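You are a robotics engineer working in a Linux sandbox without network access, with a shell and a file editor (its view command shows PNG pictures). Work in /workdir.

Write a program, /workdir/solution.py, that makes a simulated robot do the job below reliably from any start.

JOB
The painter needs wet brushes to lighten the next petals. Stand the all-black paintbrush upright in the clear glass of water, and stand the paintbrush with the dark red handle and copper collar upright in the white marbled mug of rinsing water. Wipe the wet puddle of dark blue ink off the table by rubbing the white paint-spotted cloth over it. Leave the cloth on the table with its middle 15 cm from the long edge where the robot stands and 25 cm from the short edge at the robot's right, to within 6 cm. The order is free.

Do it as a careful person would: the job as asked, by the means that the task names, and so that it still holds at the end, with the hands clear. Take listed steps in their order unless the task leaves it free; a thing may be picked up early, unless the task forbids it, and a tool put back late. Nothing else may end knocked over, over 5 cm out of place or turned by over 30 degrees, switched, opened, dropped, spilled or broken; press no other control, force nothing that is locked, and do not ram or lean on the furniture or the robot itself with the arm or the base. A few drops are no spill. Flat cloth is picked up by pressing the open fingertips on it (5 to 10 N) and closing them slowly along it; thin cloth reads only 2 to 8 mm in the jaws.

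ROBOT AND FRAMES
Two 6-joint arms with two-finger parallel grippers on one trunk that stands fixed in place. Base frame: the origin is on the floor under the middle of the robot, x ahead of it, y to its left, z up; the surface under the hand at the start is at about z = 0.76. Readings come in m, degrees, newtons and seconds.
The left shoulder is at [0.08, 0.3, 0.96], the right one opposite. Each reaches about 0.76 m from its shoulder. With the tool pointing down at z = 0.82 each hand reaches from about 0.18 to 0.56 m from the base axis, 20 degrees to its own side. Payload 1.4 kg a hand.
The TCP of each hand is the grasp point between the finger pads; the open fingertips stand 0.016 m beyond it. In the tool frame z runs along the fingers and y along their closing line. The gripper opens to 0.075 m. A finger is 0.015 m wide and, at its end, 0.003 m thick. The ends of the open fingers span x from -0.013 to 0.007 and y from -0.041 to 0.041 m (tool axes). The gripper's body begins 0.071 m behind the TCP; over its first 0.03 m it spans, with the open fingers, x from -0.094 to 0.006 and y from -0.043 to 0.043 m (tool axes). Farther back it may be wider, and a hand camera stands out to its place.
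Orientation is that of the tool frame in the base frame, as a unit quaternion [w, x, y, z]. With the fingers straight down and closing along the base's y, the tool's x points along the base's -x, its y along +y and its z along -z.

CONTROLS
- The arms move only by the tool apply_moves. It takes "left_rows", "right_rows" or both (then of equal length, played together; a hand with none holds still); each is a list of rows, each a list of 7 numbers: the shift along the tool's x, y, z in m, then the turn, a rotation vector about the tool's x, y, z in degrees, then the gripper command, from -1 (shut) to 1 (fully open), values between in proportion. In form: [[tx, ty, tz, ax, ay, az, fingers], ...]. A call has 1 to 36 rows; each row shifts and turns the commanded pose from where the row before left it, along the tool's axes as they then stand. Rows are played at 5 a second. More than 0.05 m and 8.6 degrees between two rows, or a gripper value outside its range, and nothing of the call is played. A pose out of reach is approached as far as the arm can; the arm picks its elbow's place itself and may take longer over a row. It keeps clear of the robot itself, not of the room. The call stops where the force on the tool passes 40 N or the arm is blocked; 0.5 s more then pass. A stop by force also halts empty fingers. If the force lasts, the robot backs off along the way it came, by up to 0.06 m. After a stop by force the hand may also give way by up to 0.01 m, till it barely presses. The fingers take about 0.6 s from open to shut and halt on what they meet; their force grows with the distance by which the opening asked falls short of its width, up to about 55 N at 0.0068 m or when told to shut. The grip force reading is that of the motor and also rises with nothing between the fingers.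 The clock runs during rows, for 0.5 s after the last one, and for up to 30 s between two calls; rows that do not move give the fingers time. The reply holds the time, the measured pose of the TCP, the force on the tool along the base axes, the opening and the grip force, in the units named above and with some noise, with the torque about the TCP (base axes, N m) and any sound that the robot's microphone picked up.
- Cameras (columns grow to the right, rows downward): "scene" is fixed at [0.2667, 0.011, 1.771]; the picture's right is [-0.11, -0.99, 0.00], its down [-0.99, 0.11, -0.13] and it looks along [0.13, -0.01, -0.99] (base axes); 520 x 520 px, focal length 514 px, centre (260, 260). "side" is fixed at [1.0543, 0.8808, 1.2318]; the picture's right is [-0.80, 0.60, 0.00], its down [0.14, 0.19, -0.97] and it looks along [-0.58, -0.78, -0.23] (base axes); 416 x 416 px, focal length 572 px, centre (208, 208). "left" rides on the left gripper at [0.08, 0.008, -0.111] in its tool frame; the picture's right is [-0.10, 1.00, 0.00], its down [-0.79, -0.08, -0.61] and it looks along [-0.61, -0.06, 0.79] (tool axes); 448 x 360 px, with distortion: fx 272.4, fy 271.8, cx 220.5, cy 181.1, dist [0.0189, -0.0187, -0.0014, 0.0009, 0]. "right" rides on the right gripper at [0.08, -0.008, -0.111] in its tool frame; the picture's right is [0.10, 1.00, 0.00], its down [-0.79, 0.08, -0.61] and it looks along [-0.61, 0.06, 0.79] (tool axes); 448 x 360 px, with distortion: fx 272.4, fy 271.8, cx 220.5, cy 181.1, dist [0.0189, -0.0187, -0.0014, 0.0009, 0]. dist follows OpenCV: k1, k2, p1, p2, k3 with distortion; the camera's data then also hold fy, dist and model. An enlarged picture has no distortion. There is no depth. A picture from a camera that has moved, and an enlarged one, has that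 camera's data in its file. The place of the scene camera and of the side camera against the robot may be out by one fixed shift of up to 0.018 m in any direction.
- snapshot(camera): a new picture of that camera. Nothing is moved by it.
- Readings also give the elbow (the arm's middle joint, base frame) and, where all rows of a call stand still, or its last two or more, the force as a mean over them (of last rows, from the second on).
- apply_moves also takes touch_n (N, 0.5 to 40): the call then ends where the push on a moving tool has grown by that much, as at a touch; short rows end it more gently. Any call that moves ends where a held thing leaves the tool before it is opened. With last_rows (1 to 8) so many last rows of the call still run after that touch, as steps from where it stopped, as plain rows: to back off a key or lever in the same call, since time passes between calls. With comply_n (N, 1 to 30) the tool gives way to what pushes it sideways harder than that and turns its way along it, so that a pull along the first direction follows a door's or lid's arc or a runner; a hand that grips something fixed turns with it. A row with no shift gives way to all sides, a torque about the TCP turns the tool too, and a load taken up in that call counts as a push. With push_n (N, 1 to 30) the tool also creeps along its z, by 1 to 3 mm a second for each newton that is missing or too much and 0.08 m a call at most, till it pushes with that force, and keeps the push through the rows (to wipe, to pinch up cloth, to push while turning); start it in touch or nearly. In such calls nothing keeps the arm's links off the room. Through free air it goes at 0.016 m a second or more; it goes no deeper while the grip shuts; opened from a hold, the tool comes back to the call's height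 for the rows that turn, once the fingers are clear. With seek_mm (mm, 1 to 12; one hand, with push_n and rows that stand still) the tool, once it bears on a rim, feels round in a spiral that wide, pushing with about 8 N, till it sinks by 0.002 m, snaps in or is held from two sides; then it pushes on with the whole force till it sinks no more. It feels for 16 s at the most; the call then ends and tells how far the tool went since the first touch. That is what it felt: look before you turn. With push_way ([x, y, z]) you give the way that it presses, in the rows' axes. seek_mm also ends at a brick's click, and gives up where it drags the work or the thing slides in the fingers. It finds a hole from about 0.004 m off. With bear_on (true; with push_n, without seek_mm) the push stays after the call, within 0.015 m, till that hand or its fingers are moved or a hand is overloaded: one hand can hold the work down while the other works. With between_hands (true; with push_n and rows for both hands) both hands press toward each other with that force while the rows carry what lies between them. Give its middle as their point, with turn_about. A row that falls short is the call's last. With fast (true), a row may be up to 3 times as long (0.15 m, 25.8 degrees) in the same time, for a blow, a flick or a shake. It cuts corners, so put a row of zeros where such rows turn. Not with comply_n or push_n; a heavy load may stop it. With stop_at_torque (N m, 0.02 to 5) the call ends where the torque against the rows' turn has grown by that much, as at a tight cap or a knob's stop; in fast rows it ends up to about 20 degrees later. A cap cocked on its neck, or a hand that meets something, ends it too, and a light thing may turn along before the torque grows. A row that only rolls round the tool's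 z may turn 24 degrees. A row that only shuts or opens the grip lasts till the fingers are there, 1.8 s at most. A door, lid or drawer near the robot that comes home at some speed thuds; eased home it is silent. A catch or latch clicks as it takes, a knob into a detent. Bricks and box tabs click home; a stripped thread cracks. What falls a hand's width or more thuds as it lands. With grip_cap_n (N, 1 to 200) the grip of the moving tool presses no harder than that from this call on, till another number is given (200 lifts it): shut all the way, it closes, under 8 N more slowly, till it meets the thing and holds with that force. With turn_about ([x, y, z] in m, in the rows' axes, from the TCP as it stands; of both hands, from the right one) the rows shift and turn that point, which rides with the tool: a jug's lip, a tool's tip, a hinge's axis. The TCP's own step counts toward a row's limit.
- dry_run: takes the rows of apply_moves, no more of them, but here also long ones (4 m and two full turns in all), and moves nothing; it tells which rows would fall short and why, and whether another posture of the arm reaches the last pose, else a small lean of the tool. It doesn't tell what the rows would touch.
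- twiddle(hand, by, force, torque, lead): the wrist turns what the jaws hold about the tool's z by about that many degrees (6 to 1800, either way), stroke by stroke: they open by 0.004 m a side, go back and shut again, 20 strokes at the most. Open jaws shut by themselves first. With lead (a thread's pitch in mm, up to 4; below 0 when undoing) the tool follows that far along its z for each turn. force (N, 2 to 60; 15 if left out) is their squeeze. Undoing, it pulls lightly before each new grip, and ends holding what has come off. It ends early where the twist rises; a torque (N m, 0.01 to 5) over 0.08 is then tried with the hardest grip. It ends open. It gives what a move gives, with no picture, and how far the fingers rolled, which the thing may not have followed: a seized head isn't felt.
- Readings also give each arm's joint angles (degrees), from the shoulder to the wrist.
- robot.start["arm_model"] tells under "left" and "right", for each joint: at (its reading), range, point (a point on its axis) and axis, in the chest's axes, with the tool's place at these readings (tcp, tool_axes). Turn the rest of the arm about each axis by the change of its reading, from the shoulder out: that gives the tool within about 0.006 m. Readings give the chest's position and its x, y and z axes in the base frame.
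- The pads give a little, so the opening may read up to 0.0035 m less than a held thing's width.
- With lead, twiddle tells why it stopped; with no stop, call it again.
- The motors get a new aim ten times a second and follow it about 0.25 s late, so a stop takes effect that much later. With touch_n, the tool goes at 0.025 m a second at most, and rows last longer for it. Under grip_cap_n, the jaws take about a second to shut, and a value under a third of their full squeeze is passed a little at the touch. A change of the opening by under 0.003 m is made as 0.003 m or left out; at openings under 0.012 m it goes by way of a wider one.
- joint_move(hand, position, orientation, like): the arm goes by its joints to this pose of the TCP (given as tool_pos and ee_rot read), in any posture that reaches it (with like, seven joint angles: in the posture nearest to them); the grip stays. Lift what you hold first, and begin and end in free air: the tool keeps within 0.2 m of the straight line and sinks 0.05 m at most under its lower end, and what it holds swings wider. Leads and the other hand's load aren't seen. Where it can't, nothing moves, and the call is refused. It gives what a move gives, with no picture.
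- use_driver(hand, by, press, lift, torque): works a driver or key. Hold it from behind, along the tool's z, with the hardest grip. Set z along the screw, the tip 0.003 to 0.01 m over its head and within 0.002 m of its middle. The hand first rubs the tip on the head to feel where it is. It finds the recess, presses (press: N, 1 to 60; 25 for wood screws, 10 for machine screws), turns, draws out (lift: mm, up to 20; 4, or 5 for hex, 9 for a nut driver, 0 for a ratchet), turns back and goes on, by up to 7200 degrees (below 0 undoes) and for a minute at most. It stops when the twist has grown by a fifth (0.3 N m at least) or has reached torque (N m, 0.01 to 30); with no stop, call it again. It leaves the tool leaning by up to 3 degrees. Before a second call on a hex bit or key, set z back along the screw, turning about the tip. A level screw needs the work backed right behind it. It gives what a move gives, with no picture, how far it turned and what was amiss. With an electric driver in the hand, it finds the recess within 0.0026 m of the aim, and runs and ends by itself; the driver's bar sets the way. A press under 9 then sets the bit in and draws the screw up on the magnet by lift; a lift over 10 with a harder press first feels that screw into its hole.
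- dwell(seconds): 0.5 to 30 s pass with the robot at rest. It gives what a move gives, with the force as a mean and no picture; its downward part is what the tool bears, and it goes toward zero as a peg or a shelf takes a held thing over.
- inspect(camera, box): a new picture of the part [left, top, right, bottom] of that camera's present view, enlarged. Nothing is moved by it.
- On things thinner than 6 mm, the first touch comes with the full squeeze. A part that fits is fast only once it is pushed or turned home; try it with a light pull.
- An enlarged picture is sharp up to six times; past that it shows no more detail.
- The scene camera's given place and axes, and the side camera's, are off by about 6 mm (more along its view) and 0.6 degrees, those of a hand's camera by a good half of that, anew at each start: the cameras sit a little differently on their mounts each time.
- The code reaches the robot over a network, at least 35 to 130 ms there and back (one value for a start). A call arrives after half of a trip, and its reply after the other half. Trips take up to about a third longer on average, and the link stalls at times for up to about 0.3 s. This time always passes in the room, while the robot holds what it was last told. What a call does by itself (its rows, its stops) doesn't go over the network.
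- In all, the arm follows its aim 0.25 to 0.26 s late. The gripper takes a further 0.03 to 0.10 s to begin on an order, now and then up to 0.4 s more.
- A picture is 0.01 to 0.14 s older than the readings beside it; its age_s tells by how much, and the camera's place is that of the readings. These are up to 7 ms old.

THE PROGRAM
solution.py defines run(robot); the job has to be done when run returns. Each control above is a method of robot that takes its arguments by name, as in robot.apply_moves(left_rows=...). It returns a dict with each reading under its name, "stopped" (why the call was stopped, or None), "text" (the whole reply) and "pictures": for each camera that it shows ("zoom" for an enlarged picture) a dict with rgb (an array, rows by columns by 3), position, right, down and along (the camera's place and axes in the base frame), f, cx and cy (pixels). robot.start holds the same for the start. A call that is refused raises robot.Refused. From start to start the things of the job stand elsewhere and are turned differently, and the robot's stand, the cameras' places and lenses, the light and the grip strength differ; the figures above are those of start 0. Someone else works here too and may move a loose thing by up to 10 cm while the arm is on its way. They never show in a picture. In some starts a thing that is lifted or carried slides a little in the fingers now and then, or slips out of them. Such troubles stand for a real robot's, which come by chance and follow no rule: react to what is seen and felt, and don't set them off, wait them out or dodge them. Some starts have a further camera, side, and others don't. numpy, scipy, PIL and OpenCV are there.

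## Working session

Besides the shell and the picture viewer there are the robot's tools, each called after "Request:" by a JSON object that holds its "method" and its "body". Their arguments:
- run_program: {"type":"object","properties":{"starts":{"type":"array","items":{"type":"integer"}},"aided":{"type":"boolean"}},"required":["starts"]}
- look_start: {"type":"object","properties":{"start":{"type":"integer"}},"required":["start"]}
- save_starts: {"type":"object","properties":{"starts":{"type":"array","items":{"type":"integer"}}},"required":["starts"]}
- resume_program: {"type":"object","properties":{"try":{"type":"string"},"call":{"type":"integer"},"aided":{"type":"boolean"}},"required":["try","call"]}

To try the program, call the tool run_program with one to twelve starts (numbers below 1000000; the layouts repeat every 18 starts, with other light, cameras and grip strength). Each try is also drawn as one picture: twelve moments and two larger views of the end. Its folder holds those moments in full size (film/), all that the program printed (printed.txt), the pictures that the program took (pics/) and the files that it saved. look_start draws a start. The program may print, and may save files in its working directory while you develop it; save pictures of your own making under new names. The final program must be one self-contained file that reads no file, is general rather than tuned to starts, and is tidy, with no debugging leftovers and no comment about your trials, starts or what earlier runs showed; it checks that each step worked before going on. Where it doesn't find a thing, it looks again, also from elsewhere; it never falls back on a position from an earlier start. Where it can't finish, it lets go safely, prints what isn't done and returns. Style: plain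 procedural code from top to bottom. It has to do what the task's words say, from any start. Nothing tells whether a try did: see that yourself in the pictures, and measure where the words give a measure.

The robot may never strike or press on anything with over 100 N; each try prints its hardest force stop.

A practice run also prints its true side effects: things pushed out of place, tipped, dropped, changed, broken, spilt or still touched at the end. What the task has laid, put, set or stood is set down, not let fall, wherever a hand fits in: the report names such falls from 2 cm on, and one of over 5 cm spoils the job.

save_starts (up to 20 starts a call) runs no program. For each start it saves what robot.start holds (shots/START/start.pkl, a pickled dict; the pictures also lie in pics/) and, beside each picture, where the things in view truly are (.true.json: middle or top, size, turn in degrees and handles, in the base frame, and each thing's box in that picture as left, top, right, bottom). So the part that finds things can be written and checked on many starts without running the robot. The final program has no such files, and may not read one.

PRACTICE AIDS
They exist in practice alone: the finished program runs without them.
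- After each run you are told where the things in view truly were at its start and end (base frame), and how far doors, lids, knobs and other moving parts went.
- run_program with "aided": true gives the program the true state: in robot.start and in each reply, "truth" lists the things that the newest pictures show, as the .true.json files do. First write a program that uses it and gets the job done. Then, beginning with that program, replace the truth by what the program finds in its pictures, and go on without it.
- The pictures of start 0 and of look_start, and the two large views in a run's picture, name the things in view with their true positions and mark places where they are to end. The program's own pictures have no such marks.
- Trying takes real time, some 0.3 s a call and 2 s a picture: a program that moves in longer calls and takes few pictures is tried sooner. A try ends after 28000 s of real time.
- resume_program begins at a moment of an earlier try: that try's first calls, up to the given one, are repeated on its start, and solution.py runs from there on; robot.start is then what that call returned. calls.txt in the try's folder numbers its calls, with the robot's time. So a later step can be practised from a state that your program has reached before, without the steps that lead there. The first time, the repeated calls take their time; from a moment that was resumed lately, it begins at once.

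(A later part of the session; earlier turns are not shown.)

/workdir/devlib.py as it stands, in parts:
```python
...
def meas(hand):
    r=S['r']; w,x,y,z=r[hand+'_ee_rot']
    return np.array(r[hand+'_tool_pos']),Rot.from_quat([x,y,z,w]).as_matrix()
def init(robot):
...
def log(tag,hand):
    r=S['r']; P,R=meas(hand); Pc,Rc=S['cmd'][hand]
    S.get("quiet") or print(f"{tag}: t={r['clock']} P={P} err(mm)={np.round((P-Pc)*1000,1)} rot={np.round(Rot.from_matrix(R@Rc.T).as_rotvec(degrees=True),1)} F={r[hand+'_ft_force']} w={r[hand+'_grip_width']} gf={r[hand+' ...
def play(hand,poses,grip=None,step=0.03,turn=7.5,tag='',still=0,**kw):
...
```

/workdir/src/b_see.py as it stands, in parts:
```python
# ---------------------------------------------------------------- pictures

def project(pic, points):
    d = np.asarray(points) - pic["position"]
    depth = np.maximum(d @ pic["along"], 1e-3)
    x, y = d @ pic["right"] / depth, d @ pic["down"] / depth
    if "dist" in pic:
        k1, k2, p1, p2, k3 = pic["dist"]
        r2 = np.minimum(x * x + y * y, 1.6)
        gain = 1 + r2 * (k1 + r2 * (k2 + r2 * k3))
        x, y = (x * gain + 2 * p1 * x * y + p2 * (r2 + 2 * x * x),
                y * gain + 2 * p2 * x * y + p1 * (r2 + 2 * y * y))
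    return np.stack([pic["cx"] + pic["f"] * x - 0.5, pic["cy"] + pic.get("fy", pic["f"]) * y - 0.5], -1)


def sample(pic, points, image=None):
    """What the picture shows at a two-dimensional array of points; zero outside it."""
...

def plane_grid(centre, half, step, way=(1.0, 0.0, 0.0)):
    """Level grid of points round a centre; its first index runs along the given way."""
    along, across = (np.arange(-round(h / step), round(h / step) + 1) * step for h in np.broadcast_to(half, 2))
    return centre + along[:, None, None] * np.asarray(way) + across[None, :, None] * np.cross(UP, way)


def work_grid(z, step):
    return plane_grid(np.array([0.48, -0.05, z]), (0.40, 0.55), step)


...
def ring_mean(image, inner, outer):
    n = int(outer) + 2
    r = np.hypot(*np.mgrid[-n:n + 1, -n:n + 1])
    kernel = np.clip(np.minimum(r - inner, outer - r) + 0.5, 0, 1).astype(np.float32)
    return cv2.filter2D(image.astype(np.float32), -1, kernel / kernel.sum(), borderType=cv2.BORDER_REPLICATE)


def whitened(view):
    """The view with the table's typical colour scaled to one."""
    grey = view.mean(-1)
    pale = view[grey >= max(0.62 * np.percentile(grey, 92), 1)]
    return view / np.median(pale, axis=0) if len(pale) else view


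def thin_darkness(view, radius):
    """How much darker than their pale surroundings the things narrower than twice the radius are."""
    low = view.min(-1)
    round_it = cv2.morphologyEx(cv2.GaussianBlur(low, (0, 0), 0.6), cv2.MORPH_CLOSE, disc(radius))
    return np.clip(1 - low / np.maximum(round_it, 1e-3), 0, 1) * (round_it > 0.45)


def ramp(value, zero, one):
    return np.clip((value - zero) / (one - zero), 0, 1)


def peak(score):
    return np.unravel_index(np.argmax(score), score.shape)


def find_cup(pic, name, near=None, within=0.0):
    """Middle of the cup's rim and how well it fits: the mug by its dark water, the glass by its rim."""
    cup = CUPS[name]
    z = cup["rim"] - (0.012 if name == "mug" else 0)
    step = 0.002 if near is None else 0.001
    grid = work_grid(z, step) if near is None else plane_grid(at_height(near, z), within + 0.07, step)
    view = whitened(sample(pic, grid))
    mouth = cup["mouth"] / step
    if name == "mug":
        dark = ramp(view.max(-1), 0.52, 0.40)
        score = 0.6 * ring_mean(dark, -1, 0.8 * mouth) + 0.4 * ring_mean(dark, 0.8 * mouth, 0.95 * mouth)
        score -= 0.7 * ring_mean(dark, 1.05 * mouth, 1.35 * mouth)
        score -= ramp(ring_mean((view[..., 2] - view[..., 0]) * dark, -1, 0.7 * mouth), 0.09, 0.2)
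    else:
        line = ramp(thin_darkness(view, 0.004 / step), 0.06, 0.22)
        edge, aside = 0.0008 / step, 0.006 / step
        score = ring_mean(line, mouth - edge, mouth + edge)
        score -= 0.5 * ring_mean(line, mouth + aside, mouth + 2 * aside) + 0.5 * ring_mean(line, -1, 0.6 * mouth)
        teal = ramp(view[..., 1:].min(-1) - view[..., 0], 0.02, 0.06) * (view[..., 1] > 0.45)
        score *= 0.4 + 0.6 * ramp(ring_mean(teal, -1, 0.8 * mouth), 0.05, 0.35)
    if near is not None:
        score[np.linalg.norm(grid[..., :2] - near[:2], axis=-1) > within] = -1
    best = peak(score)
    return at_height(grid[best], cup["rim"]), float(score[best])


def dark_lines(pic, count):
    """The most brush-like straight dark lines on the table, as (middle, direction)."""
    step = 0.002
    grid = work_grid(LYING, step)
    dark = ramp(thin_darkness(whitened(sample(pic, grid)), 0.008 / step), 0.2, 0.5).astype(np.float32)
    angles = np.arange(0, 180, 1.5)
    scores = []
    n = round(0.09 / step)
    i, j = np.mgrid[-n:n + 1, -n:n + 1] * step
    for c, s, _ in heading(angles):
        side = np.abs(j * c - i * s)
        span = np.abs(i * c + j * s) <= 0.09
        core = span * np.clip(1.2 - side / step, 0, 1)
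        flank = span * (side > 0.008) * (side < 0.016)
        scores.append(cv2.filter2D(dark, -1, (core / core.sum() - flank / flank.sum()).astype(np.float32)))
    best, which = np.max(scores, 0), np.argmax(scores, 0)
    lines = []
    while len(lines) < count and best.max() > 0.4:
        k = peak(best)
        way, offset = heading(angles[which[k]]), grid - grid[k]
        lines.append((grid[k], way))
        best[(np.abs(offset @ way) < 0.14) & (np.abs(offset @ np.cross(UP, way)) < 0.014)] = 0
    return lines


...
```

View /workdir/tmp/m.png

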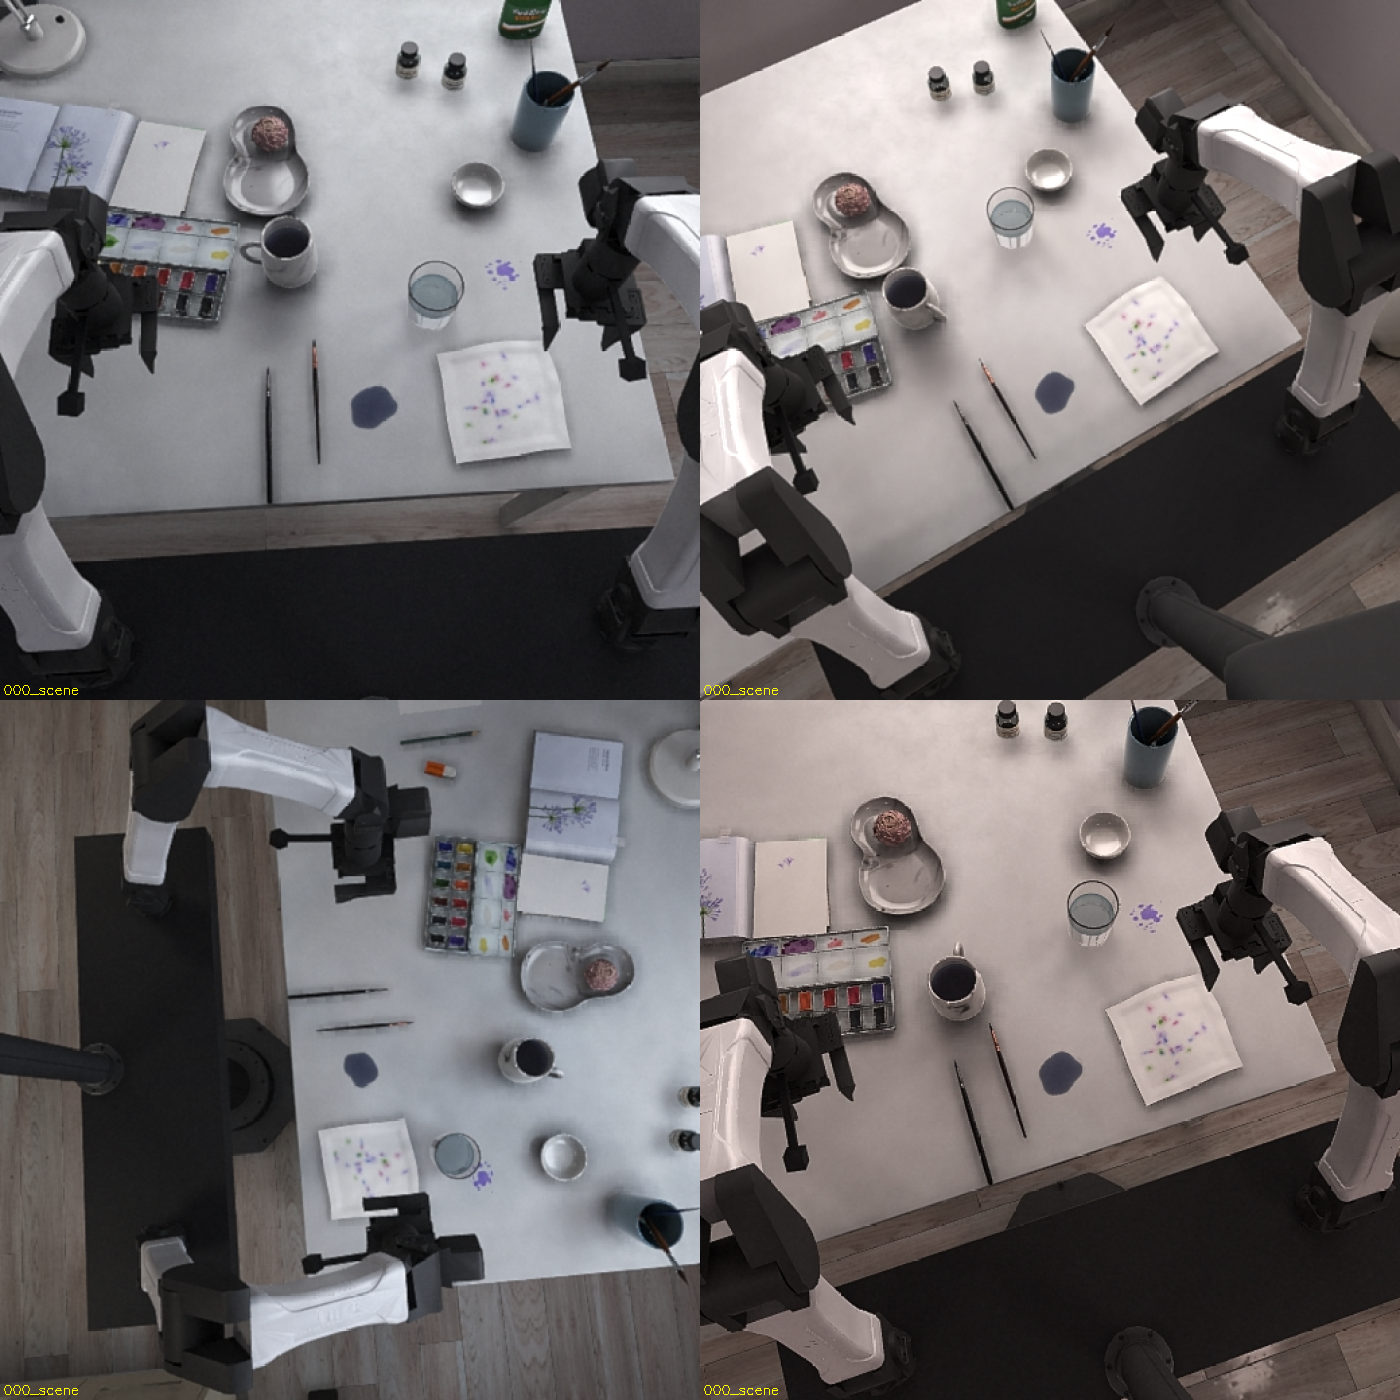

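```bash
cd /workdir && cat > src/a_head.py <<'E'
"""Stand two paintbrushes in their cups, wipe up the ink and leave the cloth at its place."""
import itertools

import cv2
import numpy as np
from scipy import ndimage
from scipy.spatial.transform import Rotation

AHEAD, LEFT, UP = np.eye(3)
TABLE = 0.76
LYING = TABLE + 0.004

# A brush's length includes its bristles; "firm" is the part that bears on a cup's floor.
BRUSHES = {
    "red": {"length": 0.198, "firm": 0.177, "cup": "mug"},
    "black": {"length": 0.206, "firm": 0.200, "cup": "glass"},
}
# "mouth" and "bulk" are radii; "rest" is the lean, in degrees, at which the brush lies against the rim.
CUPS = {
    "mug": {"rim": TABLE + 0.095, "floor": TABLE + 0.007, "mouth": 0.035, "bulk": 0.07, "rest": 33},
    "glass": {"rim": TABLE + 0.092, "floor": TABLE + 0.015, "mouth": 0.039, "bulk": 0.042, "rest": 40},
}
CLOTH_FROM_FRONT, CLOTH_FROM_RIGHT = 0.15, 0.25

SIDE = {"right": -1, "left": 1}
UPPER_ARM, FOREARM, WRIST, HAND_LENGTH, HAND_OFFSET = 0.264, 0.2522, 0.0738, 0.1665, 0.044
JOINT_ZERO = np.array([0, 0, 13.75, -13.75, 90, 0])
JOINT_MIN = np.array([-148, -88, 16, -88, 2, -118])
JOINT_MAX = np.array([173, 118, 175, 88, 178, 118])
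PARKED = np.array([-60, 10, 90, 72, 90, 0])
# Balls (x, y, z, radius in the tool frame) that cover fingers, gripper body, wrist and hand camera.
HAND_BALLS = np.array([
    [-0.003, 0, -0.003, 0.02], [-0.02, 0.02, -0.045, 0.028], [-0.02, -0.02, -0.045, 0.028],
    [-0.044, 0.022, -0.085, 0.045], [-0.044, -0.022, -0.085, 0.045], [-0.044, 0, -0.13, 0.042],
    [-0.044, 0, -0.1665, 0.05], [0.035, 0, -0.115, 0.02], [0.08, 0, -0.115, 0.025]])
PLATFORM_FRONT, PLATFORM_TOP = 0.17, 0.87
FINGERTIP = np.array([-0.003, 0, 0.0125])
GRIP_FROM_END = 0.05
RELEASE_LEAN = 18

# What is known of the robot and the table at present.
now = {}


class Setback(Exception):
    """A step didn't work; it is to be tried anew after a fresh look."""


def norm(v):
    return np.linalg.norm(v, axis=-1)


def unit(v):
    return v / norm(v)[..., None]


def at_height(point, z):
    return point * [1, 1, 0] + z * UP


def turn(axis, degrees):
    vector = np.radians(degrees)[..., None] * axis
    return Rotation.from_rotvec(vector.reshape(-1, 3)).as_matrix().reshape(vector.shape + (3,))


def heading(degrees):
    a = np.radians(degrees)
    return np.stack([np.cos(a), np.sin(a), 0 * a], -1)


def bearing(v):
    return np.degrees(np.arctan2(v[..., 1], v[..., 0]))


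def ramp(value, zero, one):
    return np.clip((value - zero) / (one - zero), 0, 1)


def peak(score):
    return np.unravel_index(np.argmax(score), score.shape)


def combinations(*choices):
    return np.array(list(itertools.product(*choices)), float).T


E
python3 - <<'E'
s=open('/workdir/src/b_see.py').read()
s=s.replace('''def ramp(value, zero, one):
    return np.clip((value - zero) / (one - zero), 0, 1)


def peak(score):
    return np.unravel_index(np.argmax(score), score.shape)


''','')
a=s.index('def find_cup'); b=s.index('def dark_lines')
s=s[:a]+'''def find_cup(pic, name, near=None):
    """Middle of the cup's rim, or None: the mug is known by its dark water, the glass by its rim."""
    cup = CUPS[name]
    z = cup["rim"] - (0.015 if name == "mug" else 0)
    step = 0.002 if near is None else 0.001
    grid = work_grid(z, step) if near is None else plane_grid(at_height(near, z), 0.09, step)
    view = whitened(sample(pic, grid))
    seen = ndimage.binary_erosion(view.max(-1) > 0, iterations=2)

    def ring(image, inner, outer):
        radii = inner * cup["mouth"] / step, outer * cup["mouth"] / step
        return ring_mean(image * seen, *radii) / np.maximum(ring_mean(seen, *radii), 0.4)

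    blueness = view[..., 1:].min(-1) - view[..., 0]
    if name == "mug":
        dark = ramp(view.max(-1), 0.52, 0.40)
        score = 0.6 * ring(dark, -1, 0.8) + 0.4 * ring(dark, 0.8, 0.95) - 0.7 * ring(dark, 1.05, 1.35)
        score -= ring(ramp(blueness, 0.04, 0.08), -1, 1.35)
    else:
        line = ramp(thin_darkness(view, 0.004 / step), 0.06, 0.22)
        score = ring(line, 0.98, 1.02) - 0.5 * ring(line, 1.15, 1.3) - 0.5 * ring(line, -1, 0.6)
        water = ramp(blueness, 0.02, 0.06) * (view[..., 1] > 0.45)
        score *= 0.4 + 0.6 * ramp(ring(water, -1, 0.8), 0.05, 0.35)
    if near is not None:
        score[norm(grid - at_height(near, z)) > 0.035] = 0
    best = peak(score)
    DEBUG(name, score[best])
    return at_height(grid[best], cup["rim"]) if score[best] > {"mug": 0.55, "glass": 0.35}[name] else None


'''+s[b:]
s=s.replace("way=(1.0, 0.0, 0.0)","way=AHEAD").replace("np.asarray(way)","way")
open('/workdir/src/b_see.py','w').write(s)
E
cat > src/c_move.py <<'E'


# ---------------------------------------------------------------- the arms' geometry

def shoulder(hand):
    return np.array([0.06, 0.3 * SIDE[hand], 0.96])


def joints_for(hand, P, R):
    """Joint angles for tool poses; a pose out of reach gets an elbow angle beyond its limit."""
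    x, z = R[..., 0], R[..., 2]
    wrist = P - HAND_LENGTH * z - HAND_OFFSET * x - shoulder(hand)
    swing = bearing(wrist)
    out, aside = heading(swing), heading(swing + 90)
    dip = np.arctan2(-z[..., 2], (z * out).sum(-1))
    a = norm(wrist[..., :2]) - 0.02 - WRIST * np.cos(dip)
    b = wrist[..., 2] + WRIST * np.sin(dip)
    stretch = (a * a + b * b - UPPER_ARM ** 2 - FOREARM ** 2) / (2 * UPPER_ARM * FOREARM)
    bend = np.arccos(np.clip(stretch, -1, 1)) - 2 * np.maximum(stretch - 1, 0)
    rise = np.arctan2(b, a) + np.arctan2(FOREARM * np.sin(bend), UPPER_ARM + FOREARM * np.cos(bend))
    under = -out * np.sin(dip)[..., None] - UP * np.cos(dip)[..., None]
    roll = np.arctan2((x * np.cross(z, under)).sum(-1), (x * under).sum(-1))
    yaw = np.arcsin(np.clip((z * aside).sum(-1), -1, 1))
    angles = np.stack([-SIDE[hand] * np.radians(swing), np.pi / 2 - rise, bend, dip + rise - bend,
                       SIDE[hand] * yaw, -SIDE[hand] * roll], -1)
    return np.degrees(angles) + JOINT_ZERO


def pose_at(hand, joints):
    """Tool position, tool axes, elbow and forearm's end for joint angles."""
    swing, tilt, bend, flex, yaw, roll = np.moveaxis(np.radians(joints - JOINT_ZERO), -1, 0)[..., None]
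    out = heading(-SIDE[hand] * np.degrees(swing[..., 0]))
    elbow = shoulder(hand) + 0.02 * out + UPPER_ARM * (out * np.sin(tilt) + UP * np.cos(tilt))
    cuff = elbow + FOREARM * (out * np.sin(tilt + bend) + UP * np.cos(tilt + bend))
    dip = flex + tilt + bend - np.pi / 2
    ahead, under = out * np.cos(dip) - UP * np.sin(dip), -out * np.sin(dip) - UP * np.cos(dip)
    z = ahead * np.cos(yaw) + SIDE[hand] * np.cross(UP, out) * np.sin(yaw)
    x = under * np.cos(roll) - SIDE[hand] * np.cross(z, under) * np.sin(roll)
    P = cuff + WRIST * ahead + HAND_LENGTH * z + HAND_OFFSET * x
    return P, np.stack([x, np.cross(z, x), z], -1), elbow, cuff


def arm_balls(hand, joints, hold=None):
    """Centres and radii of balls that cover the arm, and the brush that it holds."""
    P, R, elbow, cuff = pose_at(hand, joints)
    balls = HAND_BALLS
    if hold:
        along = np.linspace(0, BRUSHES[hold["name"]]["length"], 7)[:, None]
        balls = np.vstack([balls, np.hstack([hold["end"] + along * hold["way"], np.full((7, 1), 0.008)])])
    forearm = elbow[..., None, :] + np.linspace(0, 1, 6)[:, None] * (cuff - elbow)[..., None, :]
    centres = np.concatenate([P[..., None, :] + balls[:, :3] @ np.swapaxes(R, -1, -2), forearm], -2)
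    return centres, np.append(balls[:, 3], np.full(6, 0.045))


def strain(hand, joints, hold=None, at_table=False):
    """A cost for coming near joint limits, the table, the robot's platform, cups and standing brushes."""
    centres, radii = arm_balls(hand, joints, hold)
    x, z = centres[..., 0], centres[..., 2]
    gaps = [np.hypot(np.maximum(x - PLATFORM_FRONT, 0), np.maximum(z - PLATFORM_TOP, 0)) + 0.015]
    if not at_table:
        gaps.append(z - TABLE - 0.01)
    for name, middle in now["cups"].items():
        beside = norm(centres[..., :2] - middle[:2]) - CUPS[name]["bulk"]
        above = z - middle[2]
        gaps.append(np.maximum(np.maximum(beside, above), 0.0) + 0.4 * np.maximum(np.minimum(beside, above), 0))
    for points in now["standing"].values():
        gaps += [norm(centres - point) - 0.015 for point in points]
    crowding = sum(np.maximum(0.04 - (gap - radii).min(-1), 0) ** 2 for gap in gaps) / 0.012 ** 2
    slack = np.minimum(joints - JOINT_MIN, JOINT_MAX - joints)
    return crowding + (np.maximum(8 - slack, 0) ** 2).sum(-1) / 4


def hidden(hand, joints, points):
    """Whether the arm stands between these points and the scene camera."""
    centres, radii = arm_balls(hand, joints)
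    rays = unit(now["eye"] - points)
    offsets = centres[..., None, :, :] - points[..., None, :]
    return (norm(np.cross(offsets, rays[..., None, :])) < radii).any(-1)


def tool_down(x_bearing, pitch=0.0):
    """Tool axes with the fingers down, the tool's x at a bearing and the fingers tipped toward it."""
    return turn(UP, x_bearing) @ turn(LEFT, -np.asarray(pitch)) @ np.diag([1.0, -1.0, -1.0])


# ---------------------------------------------------------------- moving and looking

def tool(hand):
    w, x, y, z = now["reply"][hand + "_ee_rot"]
    return np.array(now["reply"][hand + "_tool_pos"]), Rotation.from_quat([x, y, z, w]).as_matrix()


def posture(hand):
    return np.delete(now["reply"][hand + "_joint angles"], 2)


def opening(hand):
    return now["reply"][hand + "_grip_width"]


def play(hand, rows, **options):
    for first in range(0, len(rows), 36):
        part = [[float(value) for value in row] for row in rows[first:first + 36]]
        now["grip"][hand] = part[-1][6]
        now["reply"] = now["robot"].apply_moves(**{hand + "_rows": part}, **options)
        if now["reply"]["stopped"]:
            raise Setback(f"the {hand} arm stopped: {now['reply']['stopped']}")


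def stay(hand, rows, grip=None, **options):
    """Rows that stand still; the grip may be one value or one for each row."""
    grips = np.broadcast_to(now["grip"][hand] if grip is None else grip, rows)
    play(hand, [[0, 0, 0, 0, 0, 0, value] for value in grips], **options)


def follow(hand, poses, step=0.03, grip=None, **options):
    """Straight moves from the measured pose through the given ones."""
    P, R = tool(hand)
    grip = now["grip"][hand] if grip is None else grip
    rows = []
    for next_P, next_R in poses:
        spin = Rotation.from_matrix(R.T @ next_R).as_rotvec(degrees=True)
        count = int(max(norm(next_P - P) / step, norm(spin) / 8)) + 1
        for _ in range(count):
            rows.append([*(R.T @ (next_P - P) / count), *(spin / count), grip])
            R = R @ Rotation.from_rotvec(spin / count, degrees=True).as_matrix()
        P = next_P
    play(hand, rows, **options)


def reach(hand, P, R, within=0.008, **options):
    """A straight move, repeated as long as the soft joints leave the tool too far off."""
    for _ in range(3):
        follow(hand, [(P, R)], **options)
        if norm(tool(hand)[0] - P) < within:
            break
    if norm(tool(hand)[0] - P) > 0.03:
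        raise Setback(f"the {hand} hand didn't get to its place")


def travel(hand, goal, grip=None):
    """Go to a posture by the joints, by way of the detour that keeps best clear of everything."""
    start = posture(hand)
    chance = np.random.default_rng(0)
    detours = chance.normal(size=(500, 6)) * [25, 25, 25, 35, 15, 25] * np.linspace(0, 1, 500)[:, None]
    vias = (start + goal) / 2 + detours
    share = np.linspace(0, 1, 12)[:, None, None]
    paths = np.concatenate([start + share * (vias - start), vias + share[1:] * (goal - vias)])
    P, R = pose_at(hand, paths)[:2]
    lengths = norm(np.diff(P, axis=0)).sum(0)
    best = np.argmin(strain(hand, paths, now["hold"].get(hand)).mean(0) + lengths + norm(detours) / 100)
    follow(hand, zip(P[1:, best], R[1:, best]), step=0.04, grip=grip)
    if norm(tool(hand)[0] - P[-1, best]) > 0.012:
        reach(hand, P[-1, best], R[-1, best], 0.012)


def rise(hand, height=0.10):
    P, R = tool(hand)
    reach(hand, at_height(P, min(P[2] + height, max(P[2], 0.97))), R, 0.02)


def park(hand):
    if np.abs(posture(hand) - PARKED).max() > 8:
        travel(hand, PARKED, grip=1)


def look(camera, around=None, half=0.0):
    """A new picture, enlarged round a point if one is given; the scene camera's place is corrected."""
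    if around is None:
        pic = now["robot"].snapshot(camera=camera)["pictures"][camera]
    else:
        whole = now["whole"][camera]
        height, width = whole["rgb"].shape[:2]
        size = min(half * whole["f"] / norm(around - whole["position"]), height / 2 - 1)
        u, v = np.clip(project(whole, around), size, [width - size, height - size])
        box = [int(u - size), int(v - size), int(u + size), int(v + size)]
        pic = now["robot"].inspect(camera=camera, box=box)["pictures"]["zoom"]
    pic = dict(pic, camera=camera)
    if camera == "scene":
        pic["position"] = pic["position"] + now["scene_shift"]
    if around is None:
        now["whole"][camera] = pic
    return pic


def without_arm(pic, hand):
    """The picture with the arm blacked out, which the finders take as unseen."""
    rgb = np.maximum(pic["rgb"], 1)
    for centre, radius in zip(*arm_balls(hand, posture(hand))):
        size = (radius + 0.008) * pic["f"] / norm(centre - pic["position"])
        cv2.circle(rgb, [int(value) for value in project(pic, centre)], int(size), (0, 0, 0), -1)
    return dict(pic, rgb=rgb)


def look_down_at(spot, height):
    """A picture of a spot on the table from the camera of the hand that gets there more easily."""
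    yaws, backs = combinations(range(0, 360, 20), (0, 0.05, 0.1))
    R = tool_down(yaws)
    P = at_height(spot, TABLE + height) + (backs + 0.33 * height - 0.045)[:, None] * R[..., 0]
    options = []
    for hand in SIDE:
        joints = joints_for(hand, P, R)
        cost = strain(hand, joints) + 40 * backs + np.abs(joints[:, 5]) / 100 + 3 * (hand == "left")
        options.append((cost.min(), hand, joints[cost.argmin()]))
    cost, hand, joints = min(options, key=lambda option: option[0])
    if cost > 40:
        return None
    park("left" if hand == "right" else "right")
    travel(hand, joints, grip=1)
    return look(hand)


def search(finder, *details):
    """What a finder makes of the scene picture, else of a new one, else of the hand cameras' views."""
    found = finder(now["whole"]["scene"], *details)
    if found is None:
        found = finder(look("scene", np.array([0.45, -0.1, TABLE]), 0.4), *details)
    for y in (-0.3, 0.0, 0.25):
        pic = look_down_at(np.array([0.42, y, TABLE]), 0.22) if found is None else None
        if pic:
            found = finder(pic, *details)
    for hand in SIDE:
        park(hand)
    return found
E
```

```text
(no output)
```

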